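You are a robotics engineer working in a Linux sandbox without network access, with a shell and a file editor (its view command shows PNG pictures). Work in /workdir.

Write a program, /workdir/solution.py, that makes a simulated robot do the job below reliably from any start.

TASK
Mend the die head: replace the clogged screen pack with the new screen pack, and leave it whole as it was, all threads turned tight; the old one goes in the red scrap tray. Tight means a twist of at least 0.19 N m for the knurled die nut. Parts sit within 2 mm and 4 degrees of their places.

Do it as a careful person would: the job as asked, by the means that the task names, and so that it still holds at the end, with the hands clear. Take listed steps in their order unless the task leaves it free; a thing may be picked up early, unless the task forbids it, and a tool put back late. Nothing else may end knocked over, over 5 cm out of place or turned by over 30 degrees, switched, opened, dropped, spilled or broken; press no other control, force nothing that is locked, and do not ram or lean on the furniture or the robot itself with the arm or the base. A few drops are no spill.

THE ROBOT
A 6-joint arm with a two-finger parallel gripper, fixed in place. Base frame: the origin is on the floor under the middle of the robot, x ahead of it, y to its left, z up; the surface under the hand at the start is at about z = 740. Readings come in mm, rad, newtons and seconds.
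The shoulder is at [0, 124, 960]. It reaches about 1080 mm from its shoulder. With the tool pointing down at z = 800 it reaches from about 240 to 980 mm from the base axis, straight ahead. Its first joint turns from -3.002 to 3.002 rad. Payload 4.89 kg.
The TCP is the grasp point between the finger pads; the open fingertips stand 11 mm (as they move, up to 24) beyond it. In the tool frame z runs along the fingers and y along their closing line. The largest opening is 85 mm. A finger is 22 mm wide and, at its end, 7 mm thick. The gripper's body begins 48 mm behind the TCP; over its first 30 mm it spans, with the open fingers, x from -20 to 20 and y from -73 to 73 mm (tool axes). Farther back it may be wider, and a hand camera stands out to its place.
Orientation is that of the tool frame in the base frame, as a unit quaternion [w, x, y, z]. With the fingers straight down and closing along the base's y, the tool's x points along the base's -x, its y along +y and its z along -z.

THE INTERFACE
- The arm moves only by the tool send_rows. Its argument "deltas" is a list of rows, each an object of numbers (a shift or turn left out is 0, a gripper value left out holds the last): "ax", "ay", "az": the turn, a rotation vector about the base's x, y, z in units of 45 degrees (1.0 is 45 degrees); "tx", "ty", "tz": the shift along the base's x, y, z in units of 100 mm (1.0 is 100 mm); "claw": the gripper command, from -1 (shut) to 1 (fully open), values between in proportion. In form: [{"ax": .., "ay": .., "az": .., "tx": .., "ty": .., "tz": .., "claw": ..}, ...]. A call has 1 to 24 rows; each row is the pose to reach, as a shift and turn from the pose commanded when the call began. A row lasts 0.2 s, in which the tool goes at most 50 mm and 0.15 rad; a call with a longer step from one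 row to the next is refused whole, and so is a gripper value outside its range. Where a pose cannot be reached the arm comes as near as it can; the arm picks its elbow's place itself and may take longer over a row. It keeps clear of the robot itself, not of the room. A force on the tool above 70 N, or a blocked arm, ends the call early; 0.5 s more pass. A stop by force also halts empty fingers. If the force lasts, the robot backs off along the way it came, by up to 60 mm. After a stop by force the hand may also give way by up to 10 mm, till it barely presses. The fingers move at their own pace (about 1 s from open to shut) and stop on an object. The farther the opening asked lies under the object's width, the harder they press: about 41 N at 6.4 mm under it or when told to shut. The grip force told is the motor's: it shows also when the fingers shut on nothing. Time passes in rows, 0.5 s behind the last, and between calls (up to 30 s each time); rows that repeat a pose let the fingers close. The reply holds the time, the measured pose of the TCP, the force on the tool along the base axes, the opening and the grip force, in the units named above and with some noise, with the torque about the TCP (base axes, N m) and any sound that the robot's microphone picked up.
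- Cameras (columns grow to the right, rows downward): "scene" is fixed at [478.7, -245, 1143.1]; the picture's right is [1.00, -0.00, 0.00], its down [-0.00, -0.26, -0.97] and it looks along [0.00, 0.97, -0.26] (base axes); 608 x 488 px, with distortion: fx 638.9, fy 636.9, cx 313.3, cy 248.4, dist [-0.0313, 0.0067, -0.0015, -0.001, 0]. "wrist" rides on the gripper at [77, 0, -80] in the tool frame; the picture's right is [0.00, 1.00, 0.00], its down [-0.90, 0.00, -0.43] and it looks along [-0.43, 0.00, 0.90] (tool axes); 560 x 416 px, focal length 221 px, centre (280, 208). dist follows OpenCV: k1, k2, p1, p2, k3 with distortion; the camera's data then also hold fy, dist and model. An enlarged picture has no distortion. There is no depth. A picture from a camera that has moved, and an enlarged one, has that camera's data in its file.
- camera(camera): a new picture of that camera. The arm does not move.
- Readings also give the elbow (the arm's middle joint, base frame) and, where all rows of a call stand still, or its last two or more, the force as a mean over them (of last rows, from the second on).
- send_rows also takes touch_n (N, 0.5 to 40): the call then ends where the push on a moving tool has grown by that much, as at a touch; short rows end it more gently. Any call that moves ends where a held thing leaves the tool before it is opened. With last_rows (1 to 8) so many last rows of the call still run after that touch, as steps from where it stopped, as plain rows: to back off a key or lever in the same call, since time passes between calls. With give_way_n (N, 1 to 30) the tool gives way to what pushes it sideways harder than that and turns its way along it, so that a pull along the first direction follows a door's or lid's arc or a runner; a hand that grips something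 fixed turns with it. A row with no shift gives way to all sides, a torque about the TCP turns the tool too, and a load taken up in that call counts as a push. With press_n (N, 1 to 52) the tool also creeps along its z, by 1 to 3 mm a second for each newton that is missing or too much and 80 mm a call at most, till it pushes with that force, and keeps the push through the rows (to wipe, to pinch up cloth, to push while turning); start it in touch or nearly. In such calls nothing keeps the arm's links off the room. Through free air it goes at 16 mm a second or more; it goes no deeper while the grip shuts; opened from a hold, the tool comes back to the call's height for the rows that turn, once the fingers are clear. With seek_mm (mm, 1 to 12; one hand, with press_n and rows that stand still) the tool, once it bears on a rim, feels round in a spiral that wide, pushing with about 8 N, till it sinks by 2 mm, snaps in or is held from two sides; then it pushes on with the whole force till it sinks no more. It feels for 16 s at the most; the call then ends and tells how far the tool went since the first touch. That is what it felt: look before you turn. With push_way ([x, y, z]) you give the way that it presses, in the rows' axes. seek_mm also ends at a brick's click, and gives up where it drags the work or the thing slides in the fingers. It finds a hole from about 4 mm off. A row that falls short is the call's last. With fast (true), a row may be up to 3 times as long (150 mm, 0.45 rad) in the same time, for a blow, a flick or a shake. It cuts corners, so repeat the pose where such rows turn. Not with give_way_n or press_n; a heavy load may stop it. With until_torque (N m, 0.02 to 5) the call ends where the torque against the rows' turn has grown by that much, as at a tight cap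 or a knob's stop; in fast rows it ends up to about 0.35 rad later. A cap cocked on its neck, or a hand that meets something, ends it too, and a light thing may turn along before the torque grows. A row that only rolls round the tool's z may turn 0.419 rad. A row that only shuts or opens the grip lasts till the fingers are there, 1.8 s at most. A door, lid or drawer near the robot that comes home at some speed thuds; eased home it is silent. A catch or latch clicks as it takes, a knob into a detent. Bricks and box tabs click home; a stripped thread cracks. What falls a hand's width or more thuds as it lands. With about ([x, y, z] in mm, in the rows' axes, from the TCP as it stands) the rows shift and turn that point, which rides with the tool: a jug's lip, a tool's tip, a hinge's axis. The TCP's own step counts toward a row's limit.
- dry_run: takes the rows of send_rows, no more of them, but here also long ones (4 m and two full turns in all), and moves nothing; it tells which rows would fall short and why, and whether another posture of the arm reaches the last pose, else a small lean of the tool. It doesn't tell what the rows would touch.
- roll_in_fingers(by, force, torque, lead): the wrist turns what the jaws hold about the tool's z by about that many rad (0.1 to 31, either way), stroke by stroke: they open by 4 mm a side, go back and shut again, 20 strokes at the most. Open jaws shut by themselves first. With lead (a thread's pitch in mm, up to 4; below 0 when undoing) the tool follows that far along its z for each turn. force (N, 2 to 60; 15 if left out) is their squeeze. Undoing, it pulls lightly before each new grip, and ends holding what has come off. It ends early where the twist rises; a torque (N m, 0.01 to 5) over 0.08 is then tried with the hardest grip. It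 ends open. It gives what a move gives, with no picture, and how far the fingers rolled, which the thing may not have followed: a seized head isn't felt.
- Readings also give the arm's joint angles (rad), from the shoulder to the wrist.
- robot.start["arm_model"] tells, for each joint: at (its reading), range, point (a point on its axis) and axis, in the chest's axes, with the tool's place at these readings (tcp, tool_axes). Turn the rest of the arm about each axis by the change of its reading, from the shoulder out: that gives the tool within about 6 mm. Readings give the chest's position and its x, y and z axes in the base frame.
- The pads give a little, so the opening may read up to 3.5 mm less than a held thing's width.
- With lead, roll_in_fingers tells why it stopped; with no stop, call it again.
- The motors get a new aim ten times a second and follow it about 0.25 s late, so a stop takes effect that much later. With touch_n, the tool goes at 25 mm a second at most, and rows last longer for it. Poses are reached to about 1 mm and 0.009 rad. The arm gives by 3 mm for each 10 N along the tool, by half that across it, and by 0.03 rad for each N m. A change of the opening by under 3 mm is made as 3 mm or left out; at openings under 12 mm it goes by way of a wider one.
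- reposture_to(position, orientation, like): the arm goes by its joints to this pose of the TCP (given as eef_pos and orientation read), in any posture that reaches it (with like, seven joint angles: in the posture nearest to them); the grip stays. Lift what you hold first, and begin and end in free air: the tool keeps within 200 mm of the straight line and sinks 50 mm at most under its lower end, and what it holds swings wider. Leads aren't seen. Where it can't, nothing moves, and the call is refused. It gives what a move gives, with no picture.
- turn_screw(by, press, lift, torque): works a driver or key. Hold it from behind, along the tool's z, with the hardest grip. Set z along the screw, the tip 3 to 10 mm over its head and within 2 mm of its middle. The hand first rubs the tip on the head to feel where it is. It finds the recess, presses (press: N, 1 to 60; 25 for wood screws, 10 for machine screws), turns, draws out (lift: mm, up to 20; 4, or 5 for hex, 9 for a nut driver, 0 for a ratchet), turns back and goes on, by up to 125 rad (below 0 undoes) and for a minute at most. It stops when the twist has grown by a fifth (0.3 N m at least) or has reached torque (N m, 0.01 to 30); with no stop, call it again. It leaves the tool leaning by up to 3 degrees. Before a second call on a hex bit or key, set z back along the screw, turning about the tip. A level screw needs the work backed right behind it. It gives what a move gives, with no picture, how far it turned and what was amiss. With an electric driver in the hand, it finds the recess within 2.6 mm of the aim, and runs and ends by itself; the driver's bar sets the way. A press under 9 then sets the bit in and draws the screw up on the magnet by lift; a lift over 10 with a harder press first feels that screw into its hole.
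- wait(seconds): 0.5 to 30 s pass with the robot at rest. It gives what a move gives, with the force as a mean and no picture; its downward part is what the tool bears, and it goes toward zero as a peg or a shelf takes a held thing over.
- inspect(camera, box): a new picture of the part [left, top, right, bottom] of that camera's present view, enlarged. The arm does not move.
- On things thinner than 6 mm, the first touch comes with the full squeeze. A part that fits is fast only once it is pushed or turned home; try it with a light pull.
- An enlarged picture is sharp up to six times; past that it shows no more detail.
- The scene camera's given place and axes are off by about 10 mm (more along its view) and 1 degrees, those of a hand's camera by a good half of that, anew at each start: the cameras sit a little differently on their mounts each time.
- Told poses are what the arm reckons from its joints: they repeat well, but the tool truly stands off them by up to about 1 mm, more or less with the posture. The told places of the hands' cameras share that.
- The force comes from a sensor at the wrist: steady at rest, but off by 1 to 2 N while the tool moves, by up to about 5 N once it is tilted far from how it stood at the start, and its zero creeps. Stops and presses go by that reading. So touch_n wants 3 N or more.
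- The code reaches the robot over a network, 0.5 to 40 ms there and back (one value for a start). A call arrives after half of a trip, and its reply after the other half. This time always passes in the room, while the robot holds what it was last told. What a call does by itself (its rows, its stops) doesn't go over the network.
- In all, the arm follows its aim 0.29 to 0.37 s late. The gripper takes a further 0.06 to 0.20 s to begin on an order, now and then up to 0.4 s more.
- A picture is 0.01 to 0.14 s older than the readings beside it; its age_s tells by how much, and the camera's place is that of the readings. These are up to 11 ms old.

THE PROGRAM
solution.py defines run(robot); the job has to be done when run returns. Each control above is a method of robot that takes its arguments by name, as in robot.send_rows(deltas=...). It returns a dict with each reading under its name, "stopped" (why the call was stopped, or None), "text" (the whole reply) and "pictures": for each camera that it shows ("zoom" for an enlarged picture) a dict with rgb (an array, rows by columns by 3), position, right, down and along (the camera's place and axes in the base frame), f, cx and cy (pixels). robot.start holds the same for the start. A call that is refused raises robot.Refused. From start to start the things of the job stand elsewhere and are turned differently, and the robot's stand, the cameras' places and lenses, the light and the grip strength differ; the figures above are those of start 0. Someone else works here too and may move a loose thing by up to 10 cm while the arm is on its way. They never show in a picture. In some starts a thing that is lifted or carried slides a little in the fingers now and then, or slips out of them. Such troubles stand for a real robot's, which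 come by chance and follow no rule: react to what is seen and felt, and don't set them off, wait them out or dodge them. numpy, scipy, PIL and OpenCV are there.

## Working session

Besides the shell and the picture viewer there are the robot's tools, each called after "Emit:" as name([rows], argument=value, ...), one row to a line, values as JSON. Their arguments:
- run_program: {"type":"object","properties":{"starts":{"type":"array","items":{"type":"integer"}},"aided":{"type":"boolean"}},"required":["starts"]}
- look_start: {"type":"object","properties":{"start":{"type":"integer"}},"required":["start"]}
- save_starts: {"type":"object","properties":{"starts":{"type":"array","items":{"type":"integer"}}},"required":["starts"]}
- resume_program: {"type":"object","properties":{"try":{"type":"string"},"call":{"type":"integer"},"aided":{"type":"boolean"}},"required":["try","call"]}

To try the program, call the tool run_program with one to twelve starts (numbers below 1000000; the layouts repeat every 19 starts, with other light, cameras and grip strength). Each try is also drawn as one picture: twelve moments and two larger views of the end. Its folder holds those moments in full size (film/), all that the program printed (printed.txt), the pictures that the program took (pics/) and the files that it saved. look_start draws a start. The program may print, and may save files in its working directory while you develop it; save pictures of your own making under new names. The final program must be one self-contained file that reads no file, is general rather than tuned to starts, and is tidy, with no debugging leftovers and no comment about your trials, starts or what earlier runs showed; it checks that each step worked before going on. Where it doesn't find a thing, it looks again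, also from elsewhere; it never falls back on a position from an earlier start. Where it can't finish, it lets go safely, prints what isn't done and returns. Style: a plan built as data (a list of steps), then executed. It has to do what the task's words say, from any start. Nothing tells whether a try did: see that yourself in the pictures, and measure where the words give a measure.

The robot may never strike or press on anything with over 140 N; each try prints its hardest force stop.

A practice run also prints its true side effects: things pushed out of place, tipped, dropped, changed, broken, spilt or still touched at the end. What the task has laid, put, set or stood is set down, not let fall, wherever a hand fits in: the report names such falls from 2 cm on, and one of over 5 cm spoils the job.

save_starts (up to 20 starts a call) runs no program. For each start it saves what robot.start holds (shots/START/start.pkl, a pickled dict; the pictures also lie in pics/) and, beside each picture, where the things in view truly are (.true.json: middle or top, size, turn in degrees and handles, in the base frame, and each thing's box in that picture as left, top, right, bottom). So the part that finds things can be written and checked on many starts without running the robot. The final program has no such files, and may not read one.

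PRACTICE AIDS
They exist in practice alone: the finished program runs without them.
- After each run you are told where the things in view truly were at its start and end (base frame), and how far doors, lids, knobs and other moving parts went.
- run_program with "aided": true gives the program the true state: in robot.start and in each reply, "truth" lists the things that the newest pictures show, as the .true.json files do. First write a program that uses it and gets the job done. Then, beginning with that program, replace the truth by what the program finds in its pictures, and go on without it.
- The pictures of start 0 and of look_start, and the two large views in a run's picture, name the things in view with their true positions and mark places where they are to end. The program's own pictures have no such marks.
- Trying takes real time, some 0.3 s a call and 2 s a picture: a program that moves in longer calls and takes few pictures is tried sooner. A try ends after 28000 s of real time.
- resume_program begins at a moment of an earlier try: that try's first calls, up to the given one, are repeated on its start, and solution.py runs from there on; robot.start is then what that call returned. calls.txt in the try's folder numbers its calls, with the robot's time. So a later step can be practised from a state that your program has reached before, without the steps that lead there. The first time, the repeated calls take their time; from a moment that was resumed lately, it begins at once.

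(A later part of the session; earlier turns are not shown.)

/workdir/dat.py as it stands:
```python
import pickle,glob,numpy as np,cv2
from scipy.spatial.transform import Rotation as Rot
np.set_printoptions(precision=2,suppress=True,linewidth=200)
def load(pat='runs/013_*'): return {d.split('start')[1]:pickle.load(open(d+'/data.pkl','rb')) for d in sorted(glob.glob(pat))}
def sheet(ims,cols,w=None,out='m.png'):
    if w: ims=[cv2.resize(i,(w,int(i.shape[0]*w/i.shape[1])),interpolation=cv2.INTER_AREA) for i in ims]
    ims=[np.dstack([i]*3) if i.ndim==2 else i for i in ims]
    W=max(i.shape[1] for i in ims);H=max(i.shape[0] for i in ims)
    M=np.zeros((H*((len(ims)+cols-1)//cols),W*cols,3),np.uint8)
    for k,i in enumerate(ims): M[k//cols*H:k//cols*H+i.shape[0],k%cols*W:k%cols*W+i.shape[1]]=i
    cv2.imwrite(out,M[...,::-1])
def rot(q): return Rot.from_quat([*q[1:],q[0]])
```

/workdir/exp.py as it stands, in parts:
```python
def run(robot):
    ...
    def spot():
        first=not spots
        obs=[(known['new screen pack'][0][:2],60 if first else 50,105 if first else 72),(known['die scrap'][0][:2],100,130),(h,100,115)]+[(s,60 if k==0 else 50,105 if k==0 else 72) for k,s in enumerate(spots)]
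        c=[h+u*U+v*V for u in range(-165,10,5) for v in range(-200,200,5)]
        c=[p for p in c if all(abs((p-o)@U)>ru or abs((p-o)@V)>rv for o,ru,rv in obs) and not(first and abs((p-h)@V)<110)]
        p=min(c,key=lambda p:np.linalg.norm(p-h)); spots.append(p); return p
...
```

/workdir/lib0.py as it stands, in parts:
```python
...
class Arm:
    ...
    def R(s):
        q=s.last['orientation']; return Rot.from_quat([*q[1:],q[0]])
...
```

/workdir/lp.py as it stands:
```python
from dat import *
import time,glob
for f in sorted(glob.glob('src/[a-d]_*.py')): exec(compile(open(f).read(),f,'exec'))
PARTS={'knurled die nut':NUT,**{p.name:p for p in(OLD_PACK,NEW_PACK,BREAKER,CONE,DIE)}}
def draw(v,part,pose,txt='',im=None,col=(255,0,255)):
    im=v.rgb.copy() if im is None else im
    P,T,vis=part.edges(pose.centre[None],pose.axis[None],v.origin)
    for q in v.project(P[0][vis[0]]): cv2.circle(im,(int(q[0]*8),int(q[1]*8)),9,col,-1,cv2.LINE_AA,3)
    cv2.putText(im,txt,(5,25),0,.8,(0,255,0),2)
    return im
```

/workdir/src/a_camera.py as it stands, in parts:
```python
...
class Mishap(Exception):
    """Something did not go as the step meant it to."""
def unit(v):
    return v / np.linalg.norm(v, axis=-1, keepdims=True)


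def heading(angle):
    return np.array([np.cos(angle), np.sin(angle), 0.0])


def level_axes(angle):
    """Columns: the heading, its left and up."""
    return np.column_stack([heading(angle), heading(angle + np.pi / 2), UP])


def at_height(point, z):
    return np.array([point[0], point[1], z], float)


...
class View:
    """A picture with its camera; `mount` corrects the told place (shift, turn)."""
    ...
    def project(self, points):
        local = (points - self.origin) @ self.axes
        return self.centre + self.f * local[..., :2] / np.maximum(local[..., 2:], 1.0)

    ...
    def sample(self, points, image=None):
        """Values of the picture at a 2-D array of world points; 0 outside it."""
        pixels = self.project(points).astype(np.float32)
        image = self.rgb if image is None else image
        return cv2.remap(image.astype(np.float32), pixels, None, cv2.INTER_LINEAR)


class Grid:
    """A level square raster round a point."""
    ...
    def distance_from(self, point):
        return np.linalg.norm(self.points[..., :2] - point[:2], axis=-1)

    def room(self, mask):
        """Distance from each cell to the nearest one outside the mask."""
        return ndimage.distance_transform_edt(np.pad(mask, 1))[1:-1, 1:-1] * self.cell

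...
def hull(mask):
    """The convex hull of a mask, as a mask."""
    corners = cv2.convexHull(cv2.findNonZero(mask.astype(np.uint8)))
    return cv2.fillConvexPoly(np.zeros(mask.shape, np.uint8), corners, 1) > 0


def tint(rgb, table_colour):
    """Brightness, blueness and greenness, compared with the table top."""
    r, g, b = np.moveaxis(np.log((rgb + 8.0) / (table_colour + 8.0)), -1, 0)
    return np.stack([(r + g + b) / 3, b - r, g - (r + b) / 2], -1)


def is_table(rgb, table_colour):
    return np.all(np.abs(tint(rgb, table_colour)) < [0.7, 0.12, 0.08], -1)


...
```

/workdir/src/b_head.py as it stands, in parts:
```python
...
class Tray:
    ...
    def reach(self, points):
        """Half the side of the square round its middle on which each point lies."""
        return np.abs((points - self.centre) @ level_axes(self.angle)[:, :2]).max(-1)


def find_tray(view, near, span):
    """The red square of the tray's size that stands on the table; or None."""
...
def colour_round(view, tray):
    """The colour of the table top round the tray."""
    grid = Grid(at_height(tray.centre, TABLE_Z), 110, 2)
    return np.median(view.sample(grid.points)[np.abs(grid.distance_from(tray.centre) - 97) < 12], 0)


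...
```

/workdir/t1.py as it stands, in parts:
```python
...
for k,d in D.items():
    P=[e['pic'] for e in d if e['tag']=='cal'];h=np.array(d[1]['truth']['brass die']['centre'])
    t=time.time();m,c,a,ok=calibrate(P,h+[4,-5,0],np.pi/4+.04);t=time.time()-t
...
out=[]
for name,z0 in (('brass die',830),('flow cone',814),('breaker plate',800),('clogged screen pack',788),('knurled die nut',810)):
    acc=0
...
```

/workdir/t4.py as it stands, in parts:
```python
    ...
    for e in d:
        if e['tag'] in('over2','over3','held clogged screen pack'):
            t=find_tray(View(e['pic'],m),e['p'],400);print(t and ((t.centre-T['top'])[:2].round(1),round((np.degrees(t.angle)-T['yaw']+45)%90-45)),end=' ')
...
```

```bash
cd /workdir && cat > src/c_parts.py <<'E'


# ------------------------------------------------------------------ the parts

class Part:
    """A turned part, given by the (radius, height) corners of its half section."""

    BEARINGS = np.linspace(0, 2 * np.pi, 36, endpoint=False) + np.pi / 36
    SLANTS = np.radians(np.arange(0, 181, 3))

    def __init__(self, name, section, body, seat, rests, colour, colour_range):
        self.name = name
        self.section = np.array(section, float)
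        self.radius, self.height = self.section.max(0)
        self.body = body                    # height of the cylinder that the fingers take
        self.seat_z = TABLE_Z + seat        # its foot and its top, when it sits on the head
        self.top_z = self.seat_z + self.height
        self.rests = np.radians(rests)      # tilts in which it lies still
        self.colour, self.colour_range = np.array(colour), np.array(colour_range)
        self.points, self.tangents = self._outline()
        self.visible = self._visibility()
        self.points[:, 2] -= body / 2

    def _outline(self):
        """Points and tangents of its rims and flanks, with the eye towards +x."""
        points, tangents = [], []
        for r, z in self.section[self.section[:, 0] > 0]:
            for bearing in self.BEARINGS:
                points.append(at_height(r * heading(bearing), z))
                tangents.append(heading(bearing + np.pi / 2) * r * 2 * np.pi / len(self.BEARINGS))
        for (r, z), (dr, dz) in zip(self.section, np.diff(self.section, axis=0)):
            for rise in np.arange(1.5, dz, 2.5) if dz > 3 else ():
                for side in (-1, 1):
                    points.append([0, side * (r + dr * rise / dz), z + rise])
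                    tangents.append(2.5 * np.array([0, side * dr / dz, 1]))
        return np.array(points), np.array(tangents)

    def _visibility(self):
        """Which outline points show, for each angle between axis and line of sight."""
        solid = np.zeros((int(self.height * 10) + 20, int(self.radius * 20) + 40), np.uint8)
        middle = solid.shape[1] // 2
        for side in (-1, 1):
            cv2.fillPoly(solid, [np.rint(self.section * [10 * side, 10] + [middle, 10]).astype(np.int32)], 1)
        solid = cv2.erode(solid, np.ones((5, 5), np.uint8))[:, middle:]
        sight = np.c_[np.sin(self.SLANTS), 0 * self.SLANTS, np.cos(self.SLANTS)]
        steps = np.r_[0.7, np.arange(1.5, self.height + self.radius, 1.5)]
        rays = self.points[None, :, None] + sight[:, None, None] * steps[:, None]
        row = np.clip(rays[..., 2] * 10 + 10, 0, solid.shape[0] - 1).astype(int)
        column = np.clip(np.hypot(rays[..., 0], rays[..., 1]) * 10, 0, solid.shape[1] - 1).astype(int)
        return ~solid[row, column].any(-1)

    def edges(self, centres, axes, eye):
        """Outline points, their tangents and visibility for many poses at once."""
        sight = unit(eye - centres)
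        cosine = np.sum(sight * axes, -1, keepdims=True)
        front = unit(sight - cosine * axes + 1e-9)
        frames = np.stack([front, np.cross(axes, front), axes], 1)
        slant = np.rint(np.arccos(np.clip(cosine[:, 0], -1, 1)) / self.SLANTS[1]).astype(int)
        return centres[:, None] + self.points @ frames, self.tangents @ frames, self.visible[slant]

    def insides(self, centres, axes):
        """Points well within it, for many poses at once."""
        offsets = 0.3 * self.radius * np.array([[1, 1, 0], [1, -1, 0], [-1, 1, 0], [-1, -1, 0]])
        return np.concatenate([(centres + axes * (share * self.height - self.body / 2))[:, None] + offsets
                               for share in (0.3, 0.65)], 1)

    def depth(self, tilt):
        """How far its lowest point lies under its centre, tilted by this angle."""
        r, z = self.section.T
        return np.max(np.sin(tilt) * r - np.cos(tilt) * (z - self.body / 2))

    def resting_axes(self):
        """Its axis in each rest, in sixteen headings where it lies on its side."""
        return [np.sin(tilt) * heading(angle) + np.cos(tilt) * UP for tilt in self.rests
                for angle in np.linspace(0, 2 * np.pi, 16 if np.sin(tilt) > 0.1 else 1, endpoint=False)]


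SOCKET = [(0, 5.5), (11.5, 5.5), (11.5, 1), (12.5, 0), (15.5, 0), (16, 0.5)]


def disc(name, body, seat, colour):
    """A 32 mm disc with a socket underneath and a spigot on top."""
    section = SOCKET + [(16, body - 1.3), (14.8, body), (10.6, body), (10.6, body + 3.4), (9, body + 5), (0, body + 5)]
    return Part(name, section, body, seat, (0, 90, 180), colour, (0.3, 0.2, 0.12))


OLD_PACK = disc("clogged screen pack", 12, 48, (-0.6, -0.9, -0.04))
NEW_PACK = disc("new screen pack", 12, 48, (0.28, -0.3, -0.02))
BREAKER = disc("breaker plate", 14, 60, (-0.2, -0.26, -0.03))
CONE = disc("flow cone", 16, 74, (-0.78, -0.2, -0.04))
DIE = Part("brass die", SOCKET + [(16, 8.8), (14.8, 10), (9, 10), (9, 28), (3.6, 36), (0, 36)],
           10, 90, (0, 111), (-0.65, -1.25, 0.27), (0.5, 0.45, 0.15))
NUT = Part("die nut", [(9.8, 66), (17, 66), (17, 1.5), (18.5, 0), (22.5, 0), (22.5, 30), (23.2, 32), (23.2, 72),
                       (21.5, 74), (9.8, 74)], 74, 42, (0, 90, 180), (-0.5, -0.15, -0.02), (0.7, 0.25, 0.12))


@dataclass
class Pose:
    """The middle of a part's body and its axis; `score` tells how well pictures bear it out."""
    centre: np.ndarray
    axis: np.ndarray
    score: float = 0.0

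    @property
    def tilt(self):
        return float(np.arccos(np.clip(self.axis[2], -1, 1)))


def standing(part, place, floor_z):
    return Pose(at_height(place, floor_z + part.body / 2), UP)


class Evidence:
    """Edges and colours of a view at one blur, to score poses against."""

    def __init__(self, view, near, blur, table_colour):
        self.view = view
        self.scale = view.f / ((near - view.origin) @ view.axes[:, 2])
        sigma = max(0.7, blur * self.scale)
        image = cv2.GaussianBlur(np.log(view.rgb.astype(np.float32) + 25), (0, 0), sigma)
        gx, gy = (cv2.Sobel(image, -1, *order) * sigma / 8 for order in ((1, 0), (0, 1)))
        self.tensor = np.dstack([(gx * gx).sum(-1), (gx * gy).sum(-1), (gy * gy).sum(-1)])
        self.tint = cv2.GaussianBlur(tint(view.rgb, table_colour).astype(np.float32), (0, 0), 2.5 * self.scale)

    def outline(self, part, centres, axes):
        """Length of outline that the picture bears out, in girths of the part."""
        points, tangents, visible = part.edges(centres, axes, self.view.origin)
        pixels = self.view.project(points)
        du, dv = np.moveaxis(self.view.project(points + 0.01 * tangents) - pixels, -1, 0) * 100
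        xx, xy, yy = np.moveaxis(cv2.remap(self.tensor, pixels.astype(np.float32), None, cv2.INTER_LINEAR), -1, 0)
        square = du * du + dv * dv + 1e-9
        along = np.sqrt(np.maximum(xx * du * du + 2 * xy * du * dv + yy * dv * dv, 0) / square)
        across = np.sqrt(np.maximum(xx + yy - along ** 2, 0))
        response = (across - along) / (np.maximum(across, along) + 0.04)
        return np.sum(response * np.sqrt(square) * visible, -1) / (self.scale * 2 * np.pi * part.radius)

    def likeness(self, part, centres, axes):
        """From 1 where the colour is the part's to 0 where it is not."""
        colours = self.view.sample(part.insides(centres, axes), self.tint).mean(1)
        misfit = np.sum(((colours - part.colour) / part.colour_range) ** 2, -1)
        return 1 / (1 + misfit ** 2)

    def score(self, part, centres, axes):
        scores = self.likeness(part, centres, axes)
        likely = scores > 0.15
        if likely.any():
            scores[likely] *= self.outline(part, centres[likely], axes[likely])
        return scores * likely


def best_rests(part, evidence, floors):
    """For each way to rest, the best pose over these points of support; best first."""
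    poses = []
    for axis in part.resting_axes():
        centres = floors + UP * part.depth(np.arccos(axis[2]))
        scores = np.mean([e.score(part, centres, np.tile(axis, (len(centres), 1))) for e in evidence], 0)
        poses.append(Pose(centres[np.argmax(scores)], axis, scores.max()))
    return sorted(poses, key=lambda pose: -pose.score)


def fit_pose(part, views, table_colour, guess, shift, turn=0.0, blurs=(1.2, 0.7, 0.4, 0.25)):
    """The best pose within about `shift` (x, y, z) and `turn` of a guess, coarse to fine."""
    random = np.random.default_rng(0)
    spread = np.r_[shift, turn, turn, turn]
    trials = np.vstack([0 * spread, random.uniform(-1, 1, (600 if turn else 200, 6)) * spread])
    keep, width = 12 if turn else 4, spread / 4
    for blur in blurs:
        evidence = [Evidence(view, guess.centre, blur, table_colour) for view in views]
        for _ in range(3):
            centres, axes = guess.centre + trials[:, :3], Rotation.from_rotvec(trials[:, 3:]).apply(guess.axis)
            best = np.argsort(-np.mean([e.outline(part, centres, axes) for e in evidence], 0))[:keep]
            children = np.repeat(trials[best], 20, 0)
            trials = np.vstack([trials[best], children + random.normal(size=children.shape) * width])
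            width = width * 0.75
    first = best[:1]
    score = np.mean([e.score(part, centres[first], axes[first]) for e in evidence])
    return Pose(centres[first[0]], axes[first[0]], score)
E
cat > t5.py <<'E'
from lp import *
D=load();M=pickle.load(open('cal.pkl','rb'))
import collections
S=collections.defaultdict(list)
for k,d in D.items():
    m,c,a=M[k]
    e=[e for e in d if e['tag']=='over2'][0];v=View(e['pic'],m)
    col=colour_round(v,find_tray(v,e['p'],400))
    for e in d:
        if e['tag']=='over3' or e['tag'].startswith('pre'):
          v=View(e['pic'],m)
          for n,p in PARTS.items():
            if e['tag'] not in('over3','pre '+n) or n not in e['truth']: continue
            t=e['truth'][n]
            if t['tilt']>5 or t['foot_top_z'][0]>750: continue
            g=standing(p,t['centre'],t['foot_top_z'][0]);t0=time.time()
            f=fit_pose(p,[v],col,g,[4,4,0],blurs=(1.2,.7) if e['tag']=='over3' else (1.2,.7,.4,.25));t0=time.time()-t0
            E=Evidence(v,g.centre,1,col)
            cl=v.sample(p.insides(f.centre[None],f.axis[None]),E.tint).mean(1)[0]
            others=max(E.score(q,standing(q,f.centre,740).centre[None],f.axis[None])[0] for q in PARTS.values() if q is not p)
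            S[n,e['tag'][:3]].append([f.score,gap(f.centre,g.centre),*cl,others,t0])
for n,s in sorted(S.items()): s=np.array(s);print(n,len(s),s.min(0),s.max(0))
E
python3 t5.py
```

```text
('brass die', 'ove') 11 [ 1.5   0.28 -0.83 -1.49  0.22  0.    0.11] [ 2.63  1.49 -0.53 -1.11  0.34  0.    0.12]
('brass die', 'pre') 11 [ 2.4   0.4  -0.7  -1.15  0.23  0.    0.28] [ 2.68  1.56 -0.53 -1.01  0.27  0.    0.31]
('breaker plate', 'ove') 11 [ 2.26  0.2  -0.26 -0.29 -0.04  0.33  0.11] [ 2.84  1.5  -0.02 -0.25 -0.02  1.3   0.13]
('breaker plate', 'pre') 12 [ 2.92  0.15 -0.34 -0.29 -0.04  0.    0.29] [ 3.27  1.19 -0.13 -0.26 -0.02  0.65  0.33]
('clogged screen pack', 'ove') 11 [ 1.19  0.14 -0.85 -1.06 -0.03  0.    0.11] [ 2.83  2.7  -0.58 -0.88  0.    0.    0.13]
('flow cone', 'ove') 11 [ 2.38  0.22 -0.89 -0.25 -0.05  0.24  0.11] [ 3.14  2.16 -0.57 -0.17 -0.03  0.89  0.12]
('flow cone', 'pre') 13 [ 3.08  0.09 -0.79 -0.24 -0.05  0.19  0.28] [ 3.4   1.73 -0.66 -0.2  -0.03  0.66  0.32]
('knurled die nut', 'ove') 11 [ 2.19  0.31 -0.54 -0.17 -0.02  0.    0.11] [ 2.66  1.84 -0.3  -0.06 -0.    0.1   0.14]
('knurled die nut', 'pre') 11 [ 1.91  0.24 -0.4  -0.25 -0.03  0.03  0.3 ] [ 2.04  1.42 -0.27 -0.15 -0.01  0.34  0.34]
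('new screen pack', 'ove') 11 [ 2.12  0.15  0.25 -0.34 -0.03  0.    0.11] [ 2.72  2.42  0.46 -0.28 -0.01  0.39  0.14]
('new screen pack', 'pre') 11 [ 2.72  0.26  0.18 -0.38 -0.03  0.15  0.29] [ 2.99  1.76  0.34 -0.28 -0.01  0.77  0.38]
```

```bash
cd /workdir && cat > src/d_bench.py <<'E'


# ------------------------------------------------------------------ the bench

class Bench:
    """What is known of the table: the head, the tray, the parts and the free room."""

    PLATE_HALF = np.array([47.0, 59.0])
    PLATE_Z, FLANGE_Z, SPIGOT_Z = TABLE_Z + 8, TABLE_Z + 18, TABLE_Z + 53
    FLANGE_RADIUS, NECK_RADIUS = 35.0, 24.0
    LEAFLET_LEAN = 0.3

    def __init__(self, head, angle, tray, colour, view):
        self.head, self.angle, self.tray, self.colour = head, angle, tray, colour
        self.axes = level_axes(angle)                   # away from the robot, to the left, up
        self.stack = [OLD_PACK, BREAKER, CONE, DIE, NUT]
        self.loose = {NEW_PACK: None}                   # a part's pose, or None while it is astray
        self.grid = Grid(head, 390, 3)
        self.update(view)
        labels, _ = ndimage.label(self.free)
        self.top = hull(labels == np.argmax(np.bincount(labels[self.free])))
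        depth, side, _ = np.moveaxis(self.local(self.grid.points), -1, 0)
        self.back = min(depth[self.top & (np.abs(side - offset) < 3)].max(initial=55) for offset in (-100, 0, 100))

    def update(self, view):
        self.free = is_table(view.sample(self.grid.points), self.colour)
        self.tray = find_tray(view, self.head, 390) or self.tray

    def local(self, points):
        return (points - self.head) @ self.axes

    def off_plate(self, points):
        return (np.abs(self.local(points)[..., :2]) - self.PLATE_HALF).max(-1)

    def off_axis(self, points):
        return np.linalg.norm(self.local(points)[..., :2], axis=-1)

    def floors(self, points):
        """The points, each lowered or raised to the surface that is there."""
        z = np.select([self.off_axis(points) < self.FLANGE_RADIUS, self.off_plate(points) < 0,
                       self.tray.reach(points) < Tray.HALF], [self.FLANGE_Z, self.PLATE_Z, Tray.FLOOR_Z], TABLE_Z)
        return np.c_[points[:, :2], z]

    def rests_near(self, part, cells):
        """Points that could bear the part: those cells outside the neck, and the stack for the nut."""
        floors = self.floors(cells[self.off_axis(cells) > self.NECK_RADIUS])
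        if part is NUT and np.any(self.off_axis(cells) < self.NECK_RADIUS):
            floors = np.vstack([floors, [at_height(self.head, z) for z in np.arange(NUT.seat_z, DIE_TIP_Z, 3)]])
        return floors

    def stack_top(self):
        return max([self.SPIGOT_Z] + [part.top_z for part in self.stack])

    def others(self, part):
        """Centre, radius and top of the other loose parts."""
        return [(pose.centre, other.radius if pose.tilt < 0.2 else np.hypot(other.radius, other.height - other.body / 2),
                 pose.centre[2] + other.depth(np.pi - pose.tilt))
                for other, pose in self.loose.items() if other is not part and pose]

    def skyline(self, part):
        """Height of the tallest thing in the way of a part."""
        return max([self.stack_top(), Tray.RIM_Z] + [top for _, _, top in self.others(part)])

    def clearance(self, points, part):
        """Least sideways gap between the points and anything but this part."""
        depth, _, height = self.local(points).T
        things = [(TABLE_Z, -50 + 0 * depth),
                  (self.PLATE_Z, self.off_plate(points)),
                  (self.FLANGE_Z, self.off_axis(points) - self.FLANGE_RADIUS),
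                  (self.stack_top() + 4, self.off_axis(points) - self.NECK_RADIUS),
                  (Tray.RIM_Z + 2, np.abs(self.tray.reach(points) - Tray.HALF + 1.5) - 1.5),
                  (np.inf, self.back + self.LEAFLET_LEAN * height - depth)]
        things += [(top + 4, np.linalg.norm(points[:, :2] - centre[:2], axis=1) - radius)
                   for centre, radius, top in self.others(part)]
        return min(gaps[points[:, 2] < top].min(initial=50) for top, gaps in things)

    def spots(self, room):
        """Places on the table with about this much room, near the head and far from the edge first."""
        points, around = self.grid.points[::3, ::3], self.grid.room(self.free & self.top)[::3, ::3]
        from_edge = self.grid.room(self.top)[::3, ::3]
        cost = self.off_axis(points) + 8 * np.maximum(room - around, 0) + 2 * np.maximum(75 - from_edge, 0)
        usable = around > 30
        return points[usable][np.argsort(cost[usable])]

    def in_tray(self, part):
        pose = self.loose.get(part)
        return pose is not None and self.tray.reach(pose.centre) < Tray.HALF - 5 and pose.centre[2] < Tray.RIM_Z

    def stands(self, part):
        """Whether a loose part stands upright on the table itself."""
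        pose = self.loose[part]
        return pose is not None and pose.tilt < 0.01 and abs(pose.centre[2] - part.body / 2 - TABLE_Z) < 0.1

    def fallen(self):
        """The parts for the head that are loose and do not stand on the table."""
        return [part for part in self.loose if part is not OLD_PACK and not self.stands(part)]

    def confirm(self, part, view):
        """Whether the view shows the part where it was left."""
        pose = self.loose[part]
        return pose is not None and fit_pose(part, [view], self.colour, pose, (2, 2, 0), blurs=(1.0, 0.7)).score > 1.1

    def search(self, part, views, ruled_out):
        """The likeliest rough pose of a part that is astray."""
        lifted = self.grid.points + UP * 14
        foreign = np.sum([~is_table(view.sample(lifted), self.colour) for view in views], 0) >= len(views) - 1
        wanted = foreign & self.top
        for centre in ruled_out + [centre for centre, _, _ in self.others(part)]:
            wanted &= self.grid.distance_from(centre) > 16
        evidence = [Evidence(view, self.head, 1.5, self.colour) for view in views]
        return best_rests(part, evidence, self.rests_near(part, self.grid.points[wanted]))[0]

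    def examine(self, part, views, rough):
        """The exact pose of a part from close views, or None if they do not show it."""
        evidence = [Evidence(view, rough.centre, 1.2, self.colour) for view in views]
        guesses = best_rests(part, evidence, self.rests_near(part, Grid(rough.centre, 20, 2).points.reshape(-1, 3)))
        level = [guess for guess in guesses if np.sin(guess.tilt) < 0.1]
        lying = [guess for guess in guesses if np.sin(guess.tilt) > 0.1][:3]
        fits = [fit_pose(part, views, self.colour, guess, (2, 2, 0)) for guess in level]
        free = [fit_pose(part, views, self.colour, guess, (5, 5, 5), 0.45) for guess in level + lying]
        best, best_free = (max(poses, key=lambda pose: pose.score) for poses in (fits, free))
        if best_free.score > 1.15 * best.score:
            best = best_free
        return best if best.score > 0.9 else None
E
cat > src/e_arm.py <<'E'


# -------------------------------------------------------------------- the arm

PAD_LENGTH, PAD_HALF_WIDTH = 35.0, 11.0
MAX_TILT = np.radians(45)


def attitude(yaw, tilt=0.0):
    """The hand pointing down with its camera opposite `yaw`, then tilted about its closing line."""
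    return Rotation.from_euler("ZY", np.stack(np.broadcast_arrays(yaw, tilt + np.pi), -1))


def fingertip(width):
    """How far the fingertips stand beyond the TCP at this opening."""
    return np.interp(width, [18, 32, 47, 60, 85], [25, 24.3, 22.2, 19.7, 11.7])


def hand_points(width):
    """Points on the fingers, body, camera and wrist, in tool axes."""
    tip, pad = fingertip(width), width / 2
    slices = [(tip, 11, pad + 7), (tip - 5, 11, pad + 14), (tip - 20, 11, pad + 14), (tip - 33, 14, pad + 17),
              (tip - 39, 16, pad + 33), (-45, 20, 63), (-70, 20, 72)]
    fingers = [(x, side * y, z) for z, deep, wide in slices for x in (-deep, 0, deep)
               for y in (pad, (pad + wide) / 2, wide) for side in (-1, 1)]
    boxes = [(x, y, z) for x, z in ((62, -88), (87, -77), (100, -100), (-56, -80)) for y in (-17, 0, 17)]
    rings = [at_height(radius * heading(bearing), z) for radius, z in ((40, -90), (70, -185), (110, -185), (150, -195))
             for bearing in np.linspace(0, 2 * np.pi, 20, endpoint=False)]
    return np.array(fingers + boxes + rings)


@dataclass
class Hand:
    """A pose of the hand."""
    position: np.ndarray
    yaw: float
    tilt: float = 0.0

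    def at(self, z):
        return Hand(at_height(self.position, z), self.yaw, self.tilt)

    def points(self, width):
        return self.position + attitude(self.yaw, self.tilt).apply(hand_points(width))


class Arm:
    """Moves, grips and pictures, in terms of the latest readings."""

    TURN_STEP = 0.13
    CALL_ROWS = 22

    def __init__(self, robot):
        self.robot = robot
        self.reading = robot.start
        self.front = 0.0                # yaws are kept within half a turn of this
        self.mount = np.zeros(6)
        picture = robot.start["pictures"]["wrist"]
        view = View(picture)
        self.lens = {key: picture[key] for key in ("f", "cx", "cy")}
        self.frame = np.array(picture["rgb"].shape[1::-1])
        self.camera_axes = self.rotation.inv().as_matrix() @ view.axes
        self.camera_offset = (view.origin - self.position) @ view.axes

    @property
    def position(self):
        return np.array(self.reading["eef_pos"], float)

    @property
    def rotation(self):
        return Rotation.from_quat(np.roll(self.reading["orientation"], -1))

    @property
    def hand(self):
        _, closing, along = self.rotation.as_matrix().T
        yaw = np.arctan2(-closing[0], closing[1])
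        tilt = np.arctan2(-along @ heading(yaw), -along[2])
        return Hand(self.position, self.front + (yaw - self.front + np.pi) % (2 * np.pi) - np.pi, tilt)

    @property
    def width(self):
        return self.reading["width"]

    def send(self, rows, **options):
        """Send rows; tell whether all of them ran."""
        self.reading = self.robot.send_rows(deltas=rows, **options)
        return not self.reading["stopped"]

    def rest(self, seconds=0.5):
        self.reading = self.robot.wait(seconds=seconds)

    def grip(self, width):
        self.send([{"claw": float(np.clip(width / 42.5 - 1, -1, 1))}] * 2)

    def rows_to(self, goal, step):
        start, end = (np.r_[hand.position, hand.yaw, hand.tilt] for hand in (self.hand, goal))
        count = max(np.linalg.norm(end[:3] - start[:3]) / step, np.linalg.norm(end[3:] - start[3:]) / self.TURN_STEP)
        poses = np.linspace(start, end, int(count) + 2)[1:]
        turns = (attitude(poses[:, 3], poses[:, 4]) * self.rotation.inv()).as_rotvec()
        values = np.c_[(poses[:, :3] - start[:3]) / 100, turns / (np.pi / 4)]
        return [dict(zip(("tx", "ty", "tz", "ax", "ay", "az"), map(float, row))) for row in values]

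    def probe(self, goal, step, **options):
        """Go straight towards a pose; tell whether the way was free."""
        for _ in range(12):
            rows = self.rows_to(goal, step)
            if len(rows) <= self.CALL_ROWS:
                return self.send(rows + rows[-1:], **options)
            if not self.send(rows[:self.CALL_ROWS], **options):
                return False
        raise Mishap("the arm does not get to its pose")

    def move(self, goal, step=35, within=6.0, **options):
        """Go straight to a pose, and correct until the hand is within so many mm of it."""
        for _ in range(4):
            if not self.probe(goal, step, **options):
                raise Mishap(f"a move was stopped: {self.reading['stopped']}")
            if np.linalg.norm(self.position - goal.position) < within:
                return
        if np.linalg.norm(self.position - goal.position) > max(within, 2.0):
            raise Mishap("the arm does not get to its pose")

    def reaches(self, goal):
        return "fall short" not in self.robot.dry_run(deltas=self.rows_to(goal, 500)[-24:])["text"]

    def roll(self, angle, rise, step, **options):
        """Turn about the upright tool, anticlockwise from above; tell whether it went all the way."""
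        shares = np.linspace(0, 1, int(abs(angle) / step) + 2)[1:]
        return self.send([{"az": float(s * angle / (np.pi / 4)), "tz": float(s * rise / 100)} for s in shares], **options)

    def placed(self, picture, axes):
        """The picture with its camera placed by the arm's own readings."""
        return {**picture, **dict(zip(("right", "down", "along"), axes.T)),
                "position": self.position + axes @ self.camera_offset}

    def look(self, at=None, half=None):
        """A view from the hand camera: all of it, or enlarged to `half` mm round a point."""
        if at is None:
            picture = self.robot.camera(camera="wrist")["pictures"]["wrist"]
        else:
            view = View(self.placed(self.lens, self.rotation.as_matrix() @ self.camera_axes), self.mount)
            size = half * view.f / ((at - view.origin) @ view.axes[:, 2]) * self.frame / self.frame[1]
            size = np.minimum(size, self.frame / 2)
            middle = np.clip(view.project(at), size, self.frame - size)
            box = [int(edge) for edge in np.r_[middle - size, middle + size]]
            picture = self.robot.inspect(camera="wrist", box=box)["pictures"]["zoom"]
        return View(self.placed(picture, View(picture).axes), self.mount)
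E
python3 -c "
from scipy.spatial.transform import Rotation as R
import numpy as np
print(R.from_euler('ZY',[0,np.pi]).as_matrix().round(2)); print(R.from_euler('ZY',[0,np.pi+.3]).as_matrix().round(2))"; grep -m3 -n "mean force\|wait" runs/012*/calls.txt | head -5; grep -n "wait" runs/013_start10*/calls.txt | head -2
```

```text
[[-1.  0.  0.]
 [ 0.  1.  0.]
 [-0.  0. -1.]]
[[-0.96  0.   -0.3 ]
 [ 0.    1.    0.  ]
 [ 0.3   0.   -0.96]]
runs/013_start1012/calls.txt:182:182 278.0 s wait
runs/013_start1014/calls.txt:197:197 284.6 s wait
```

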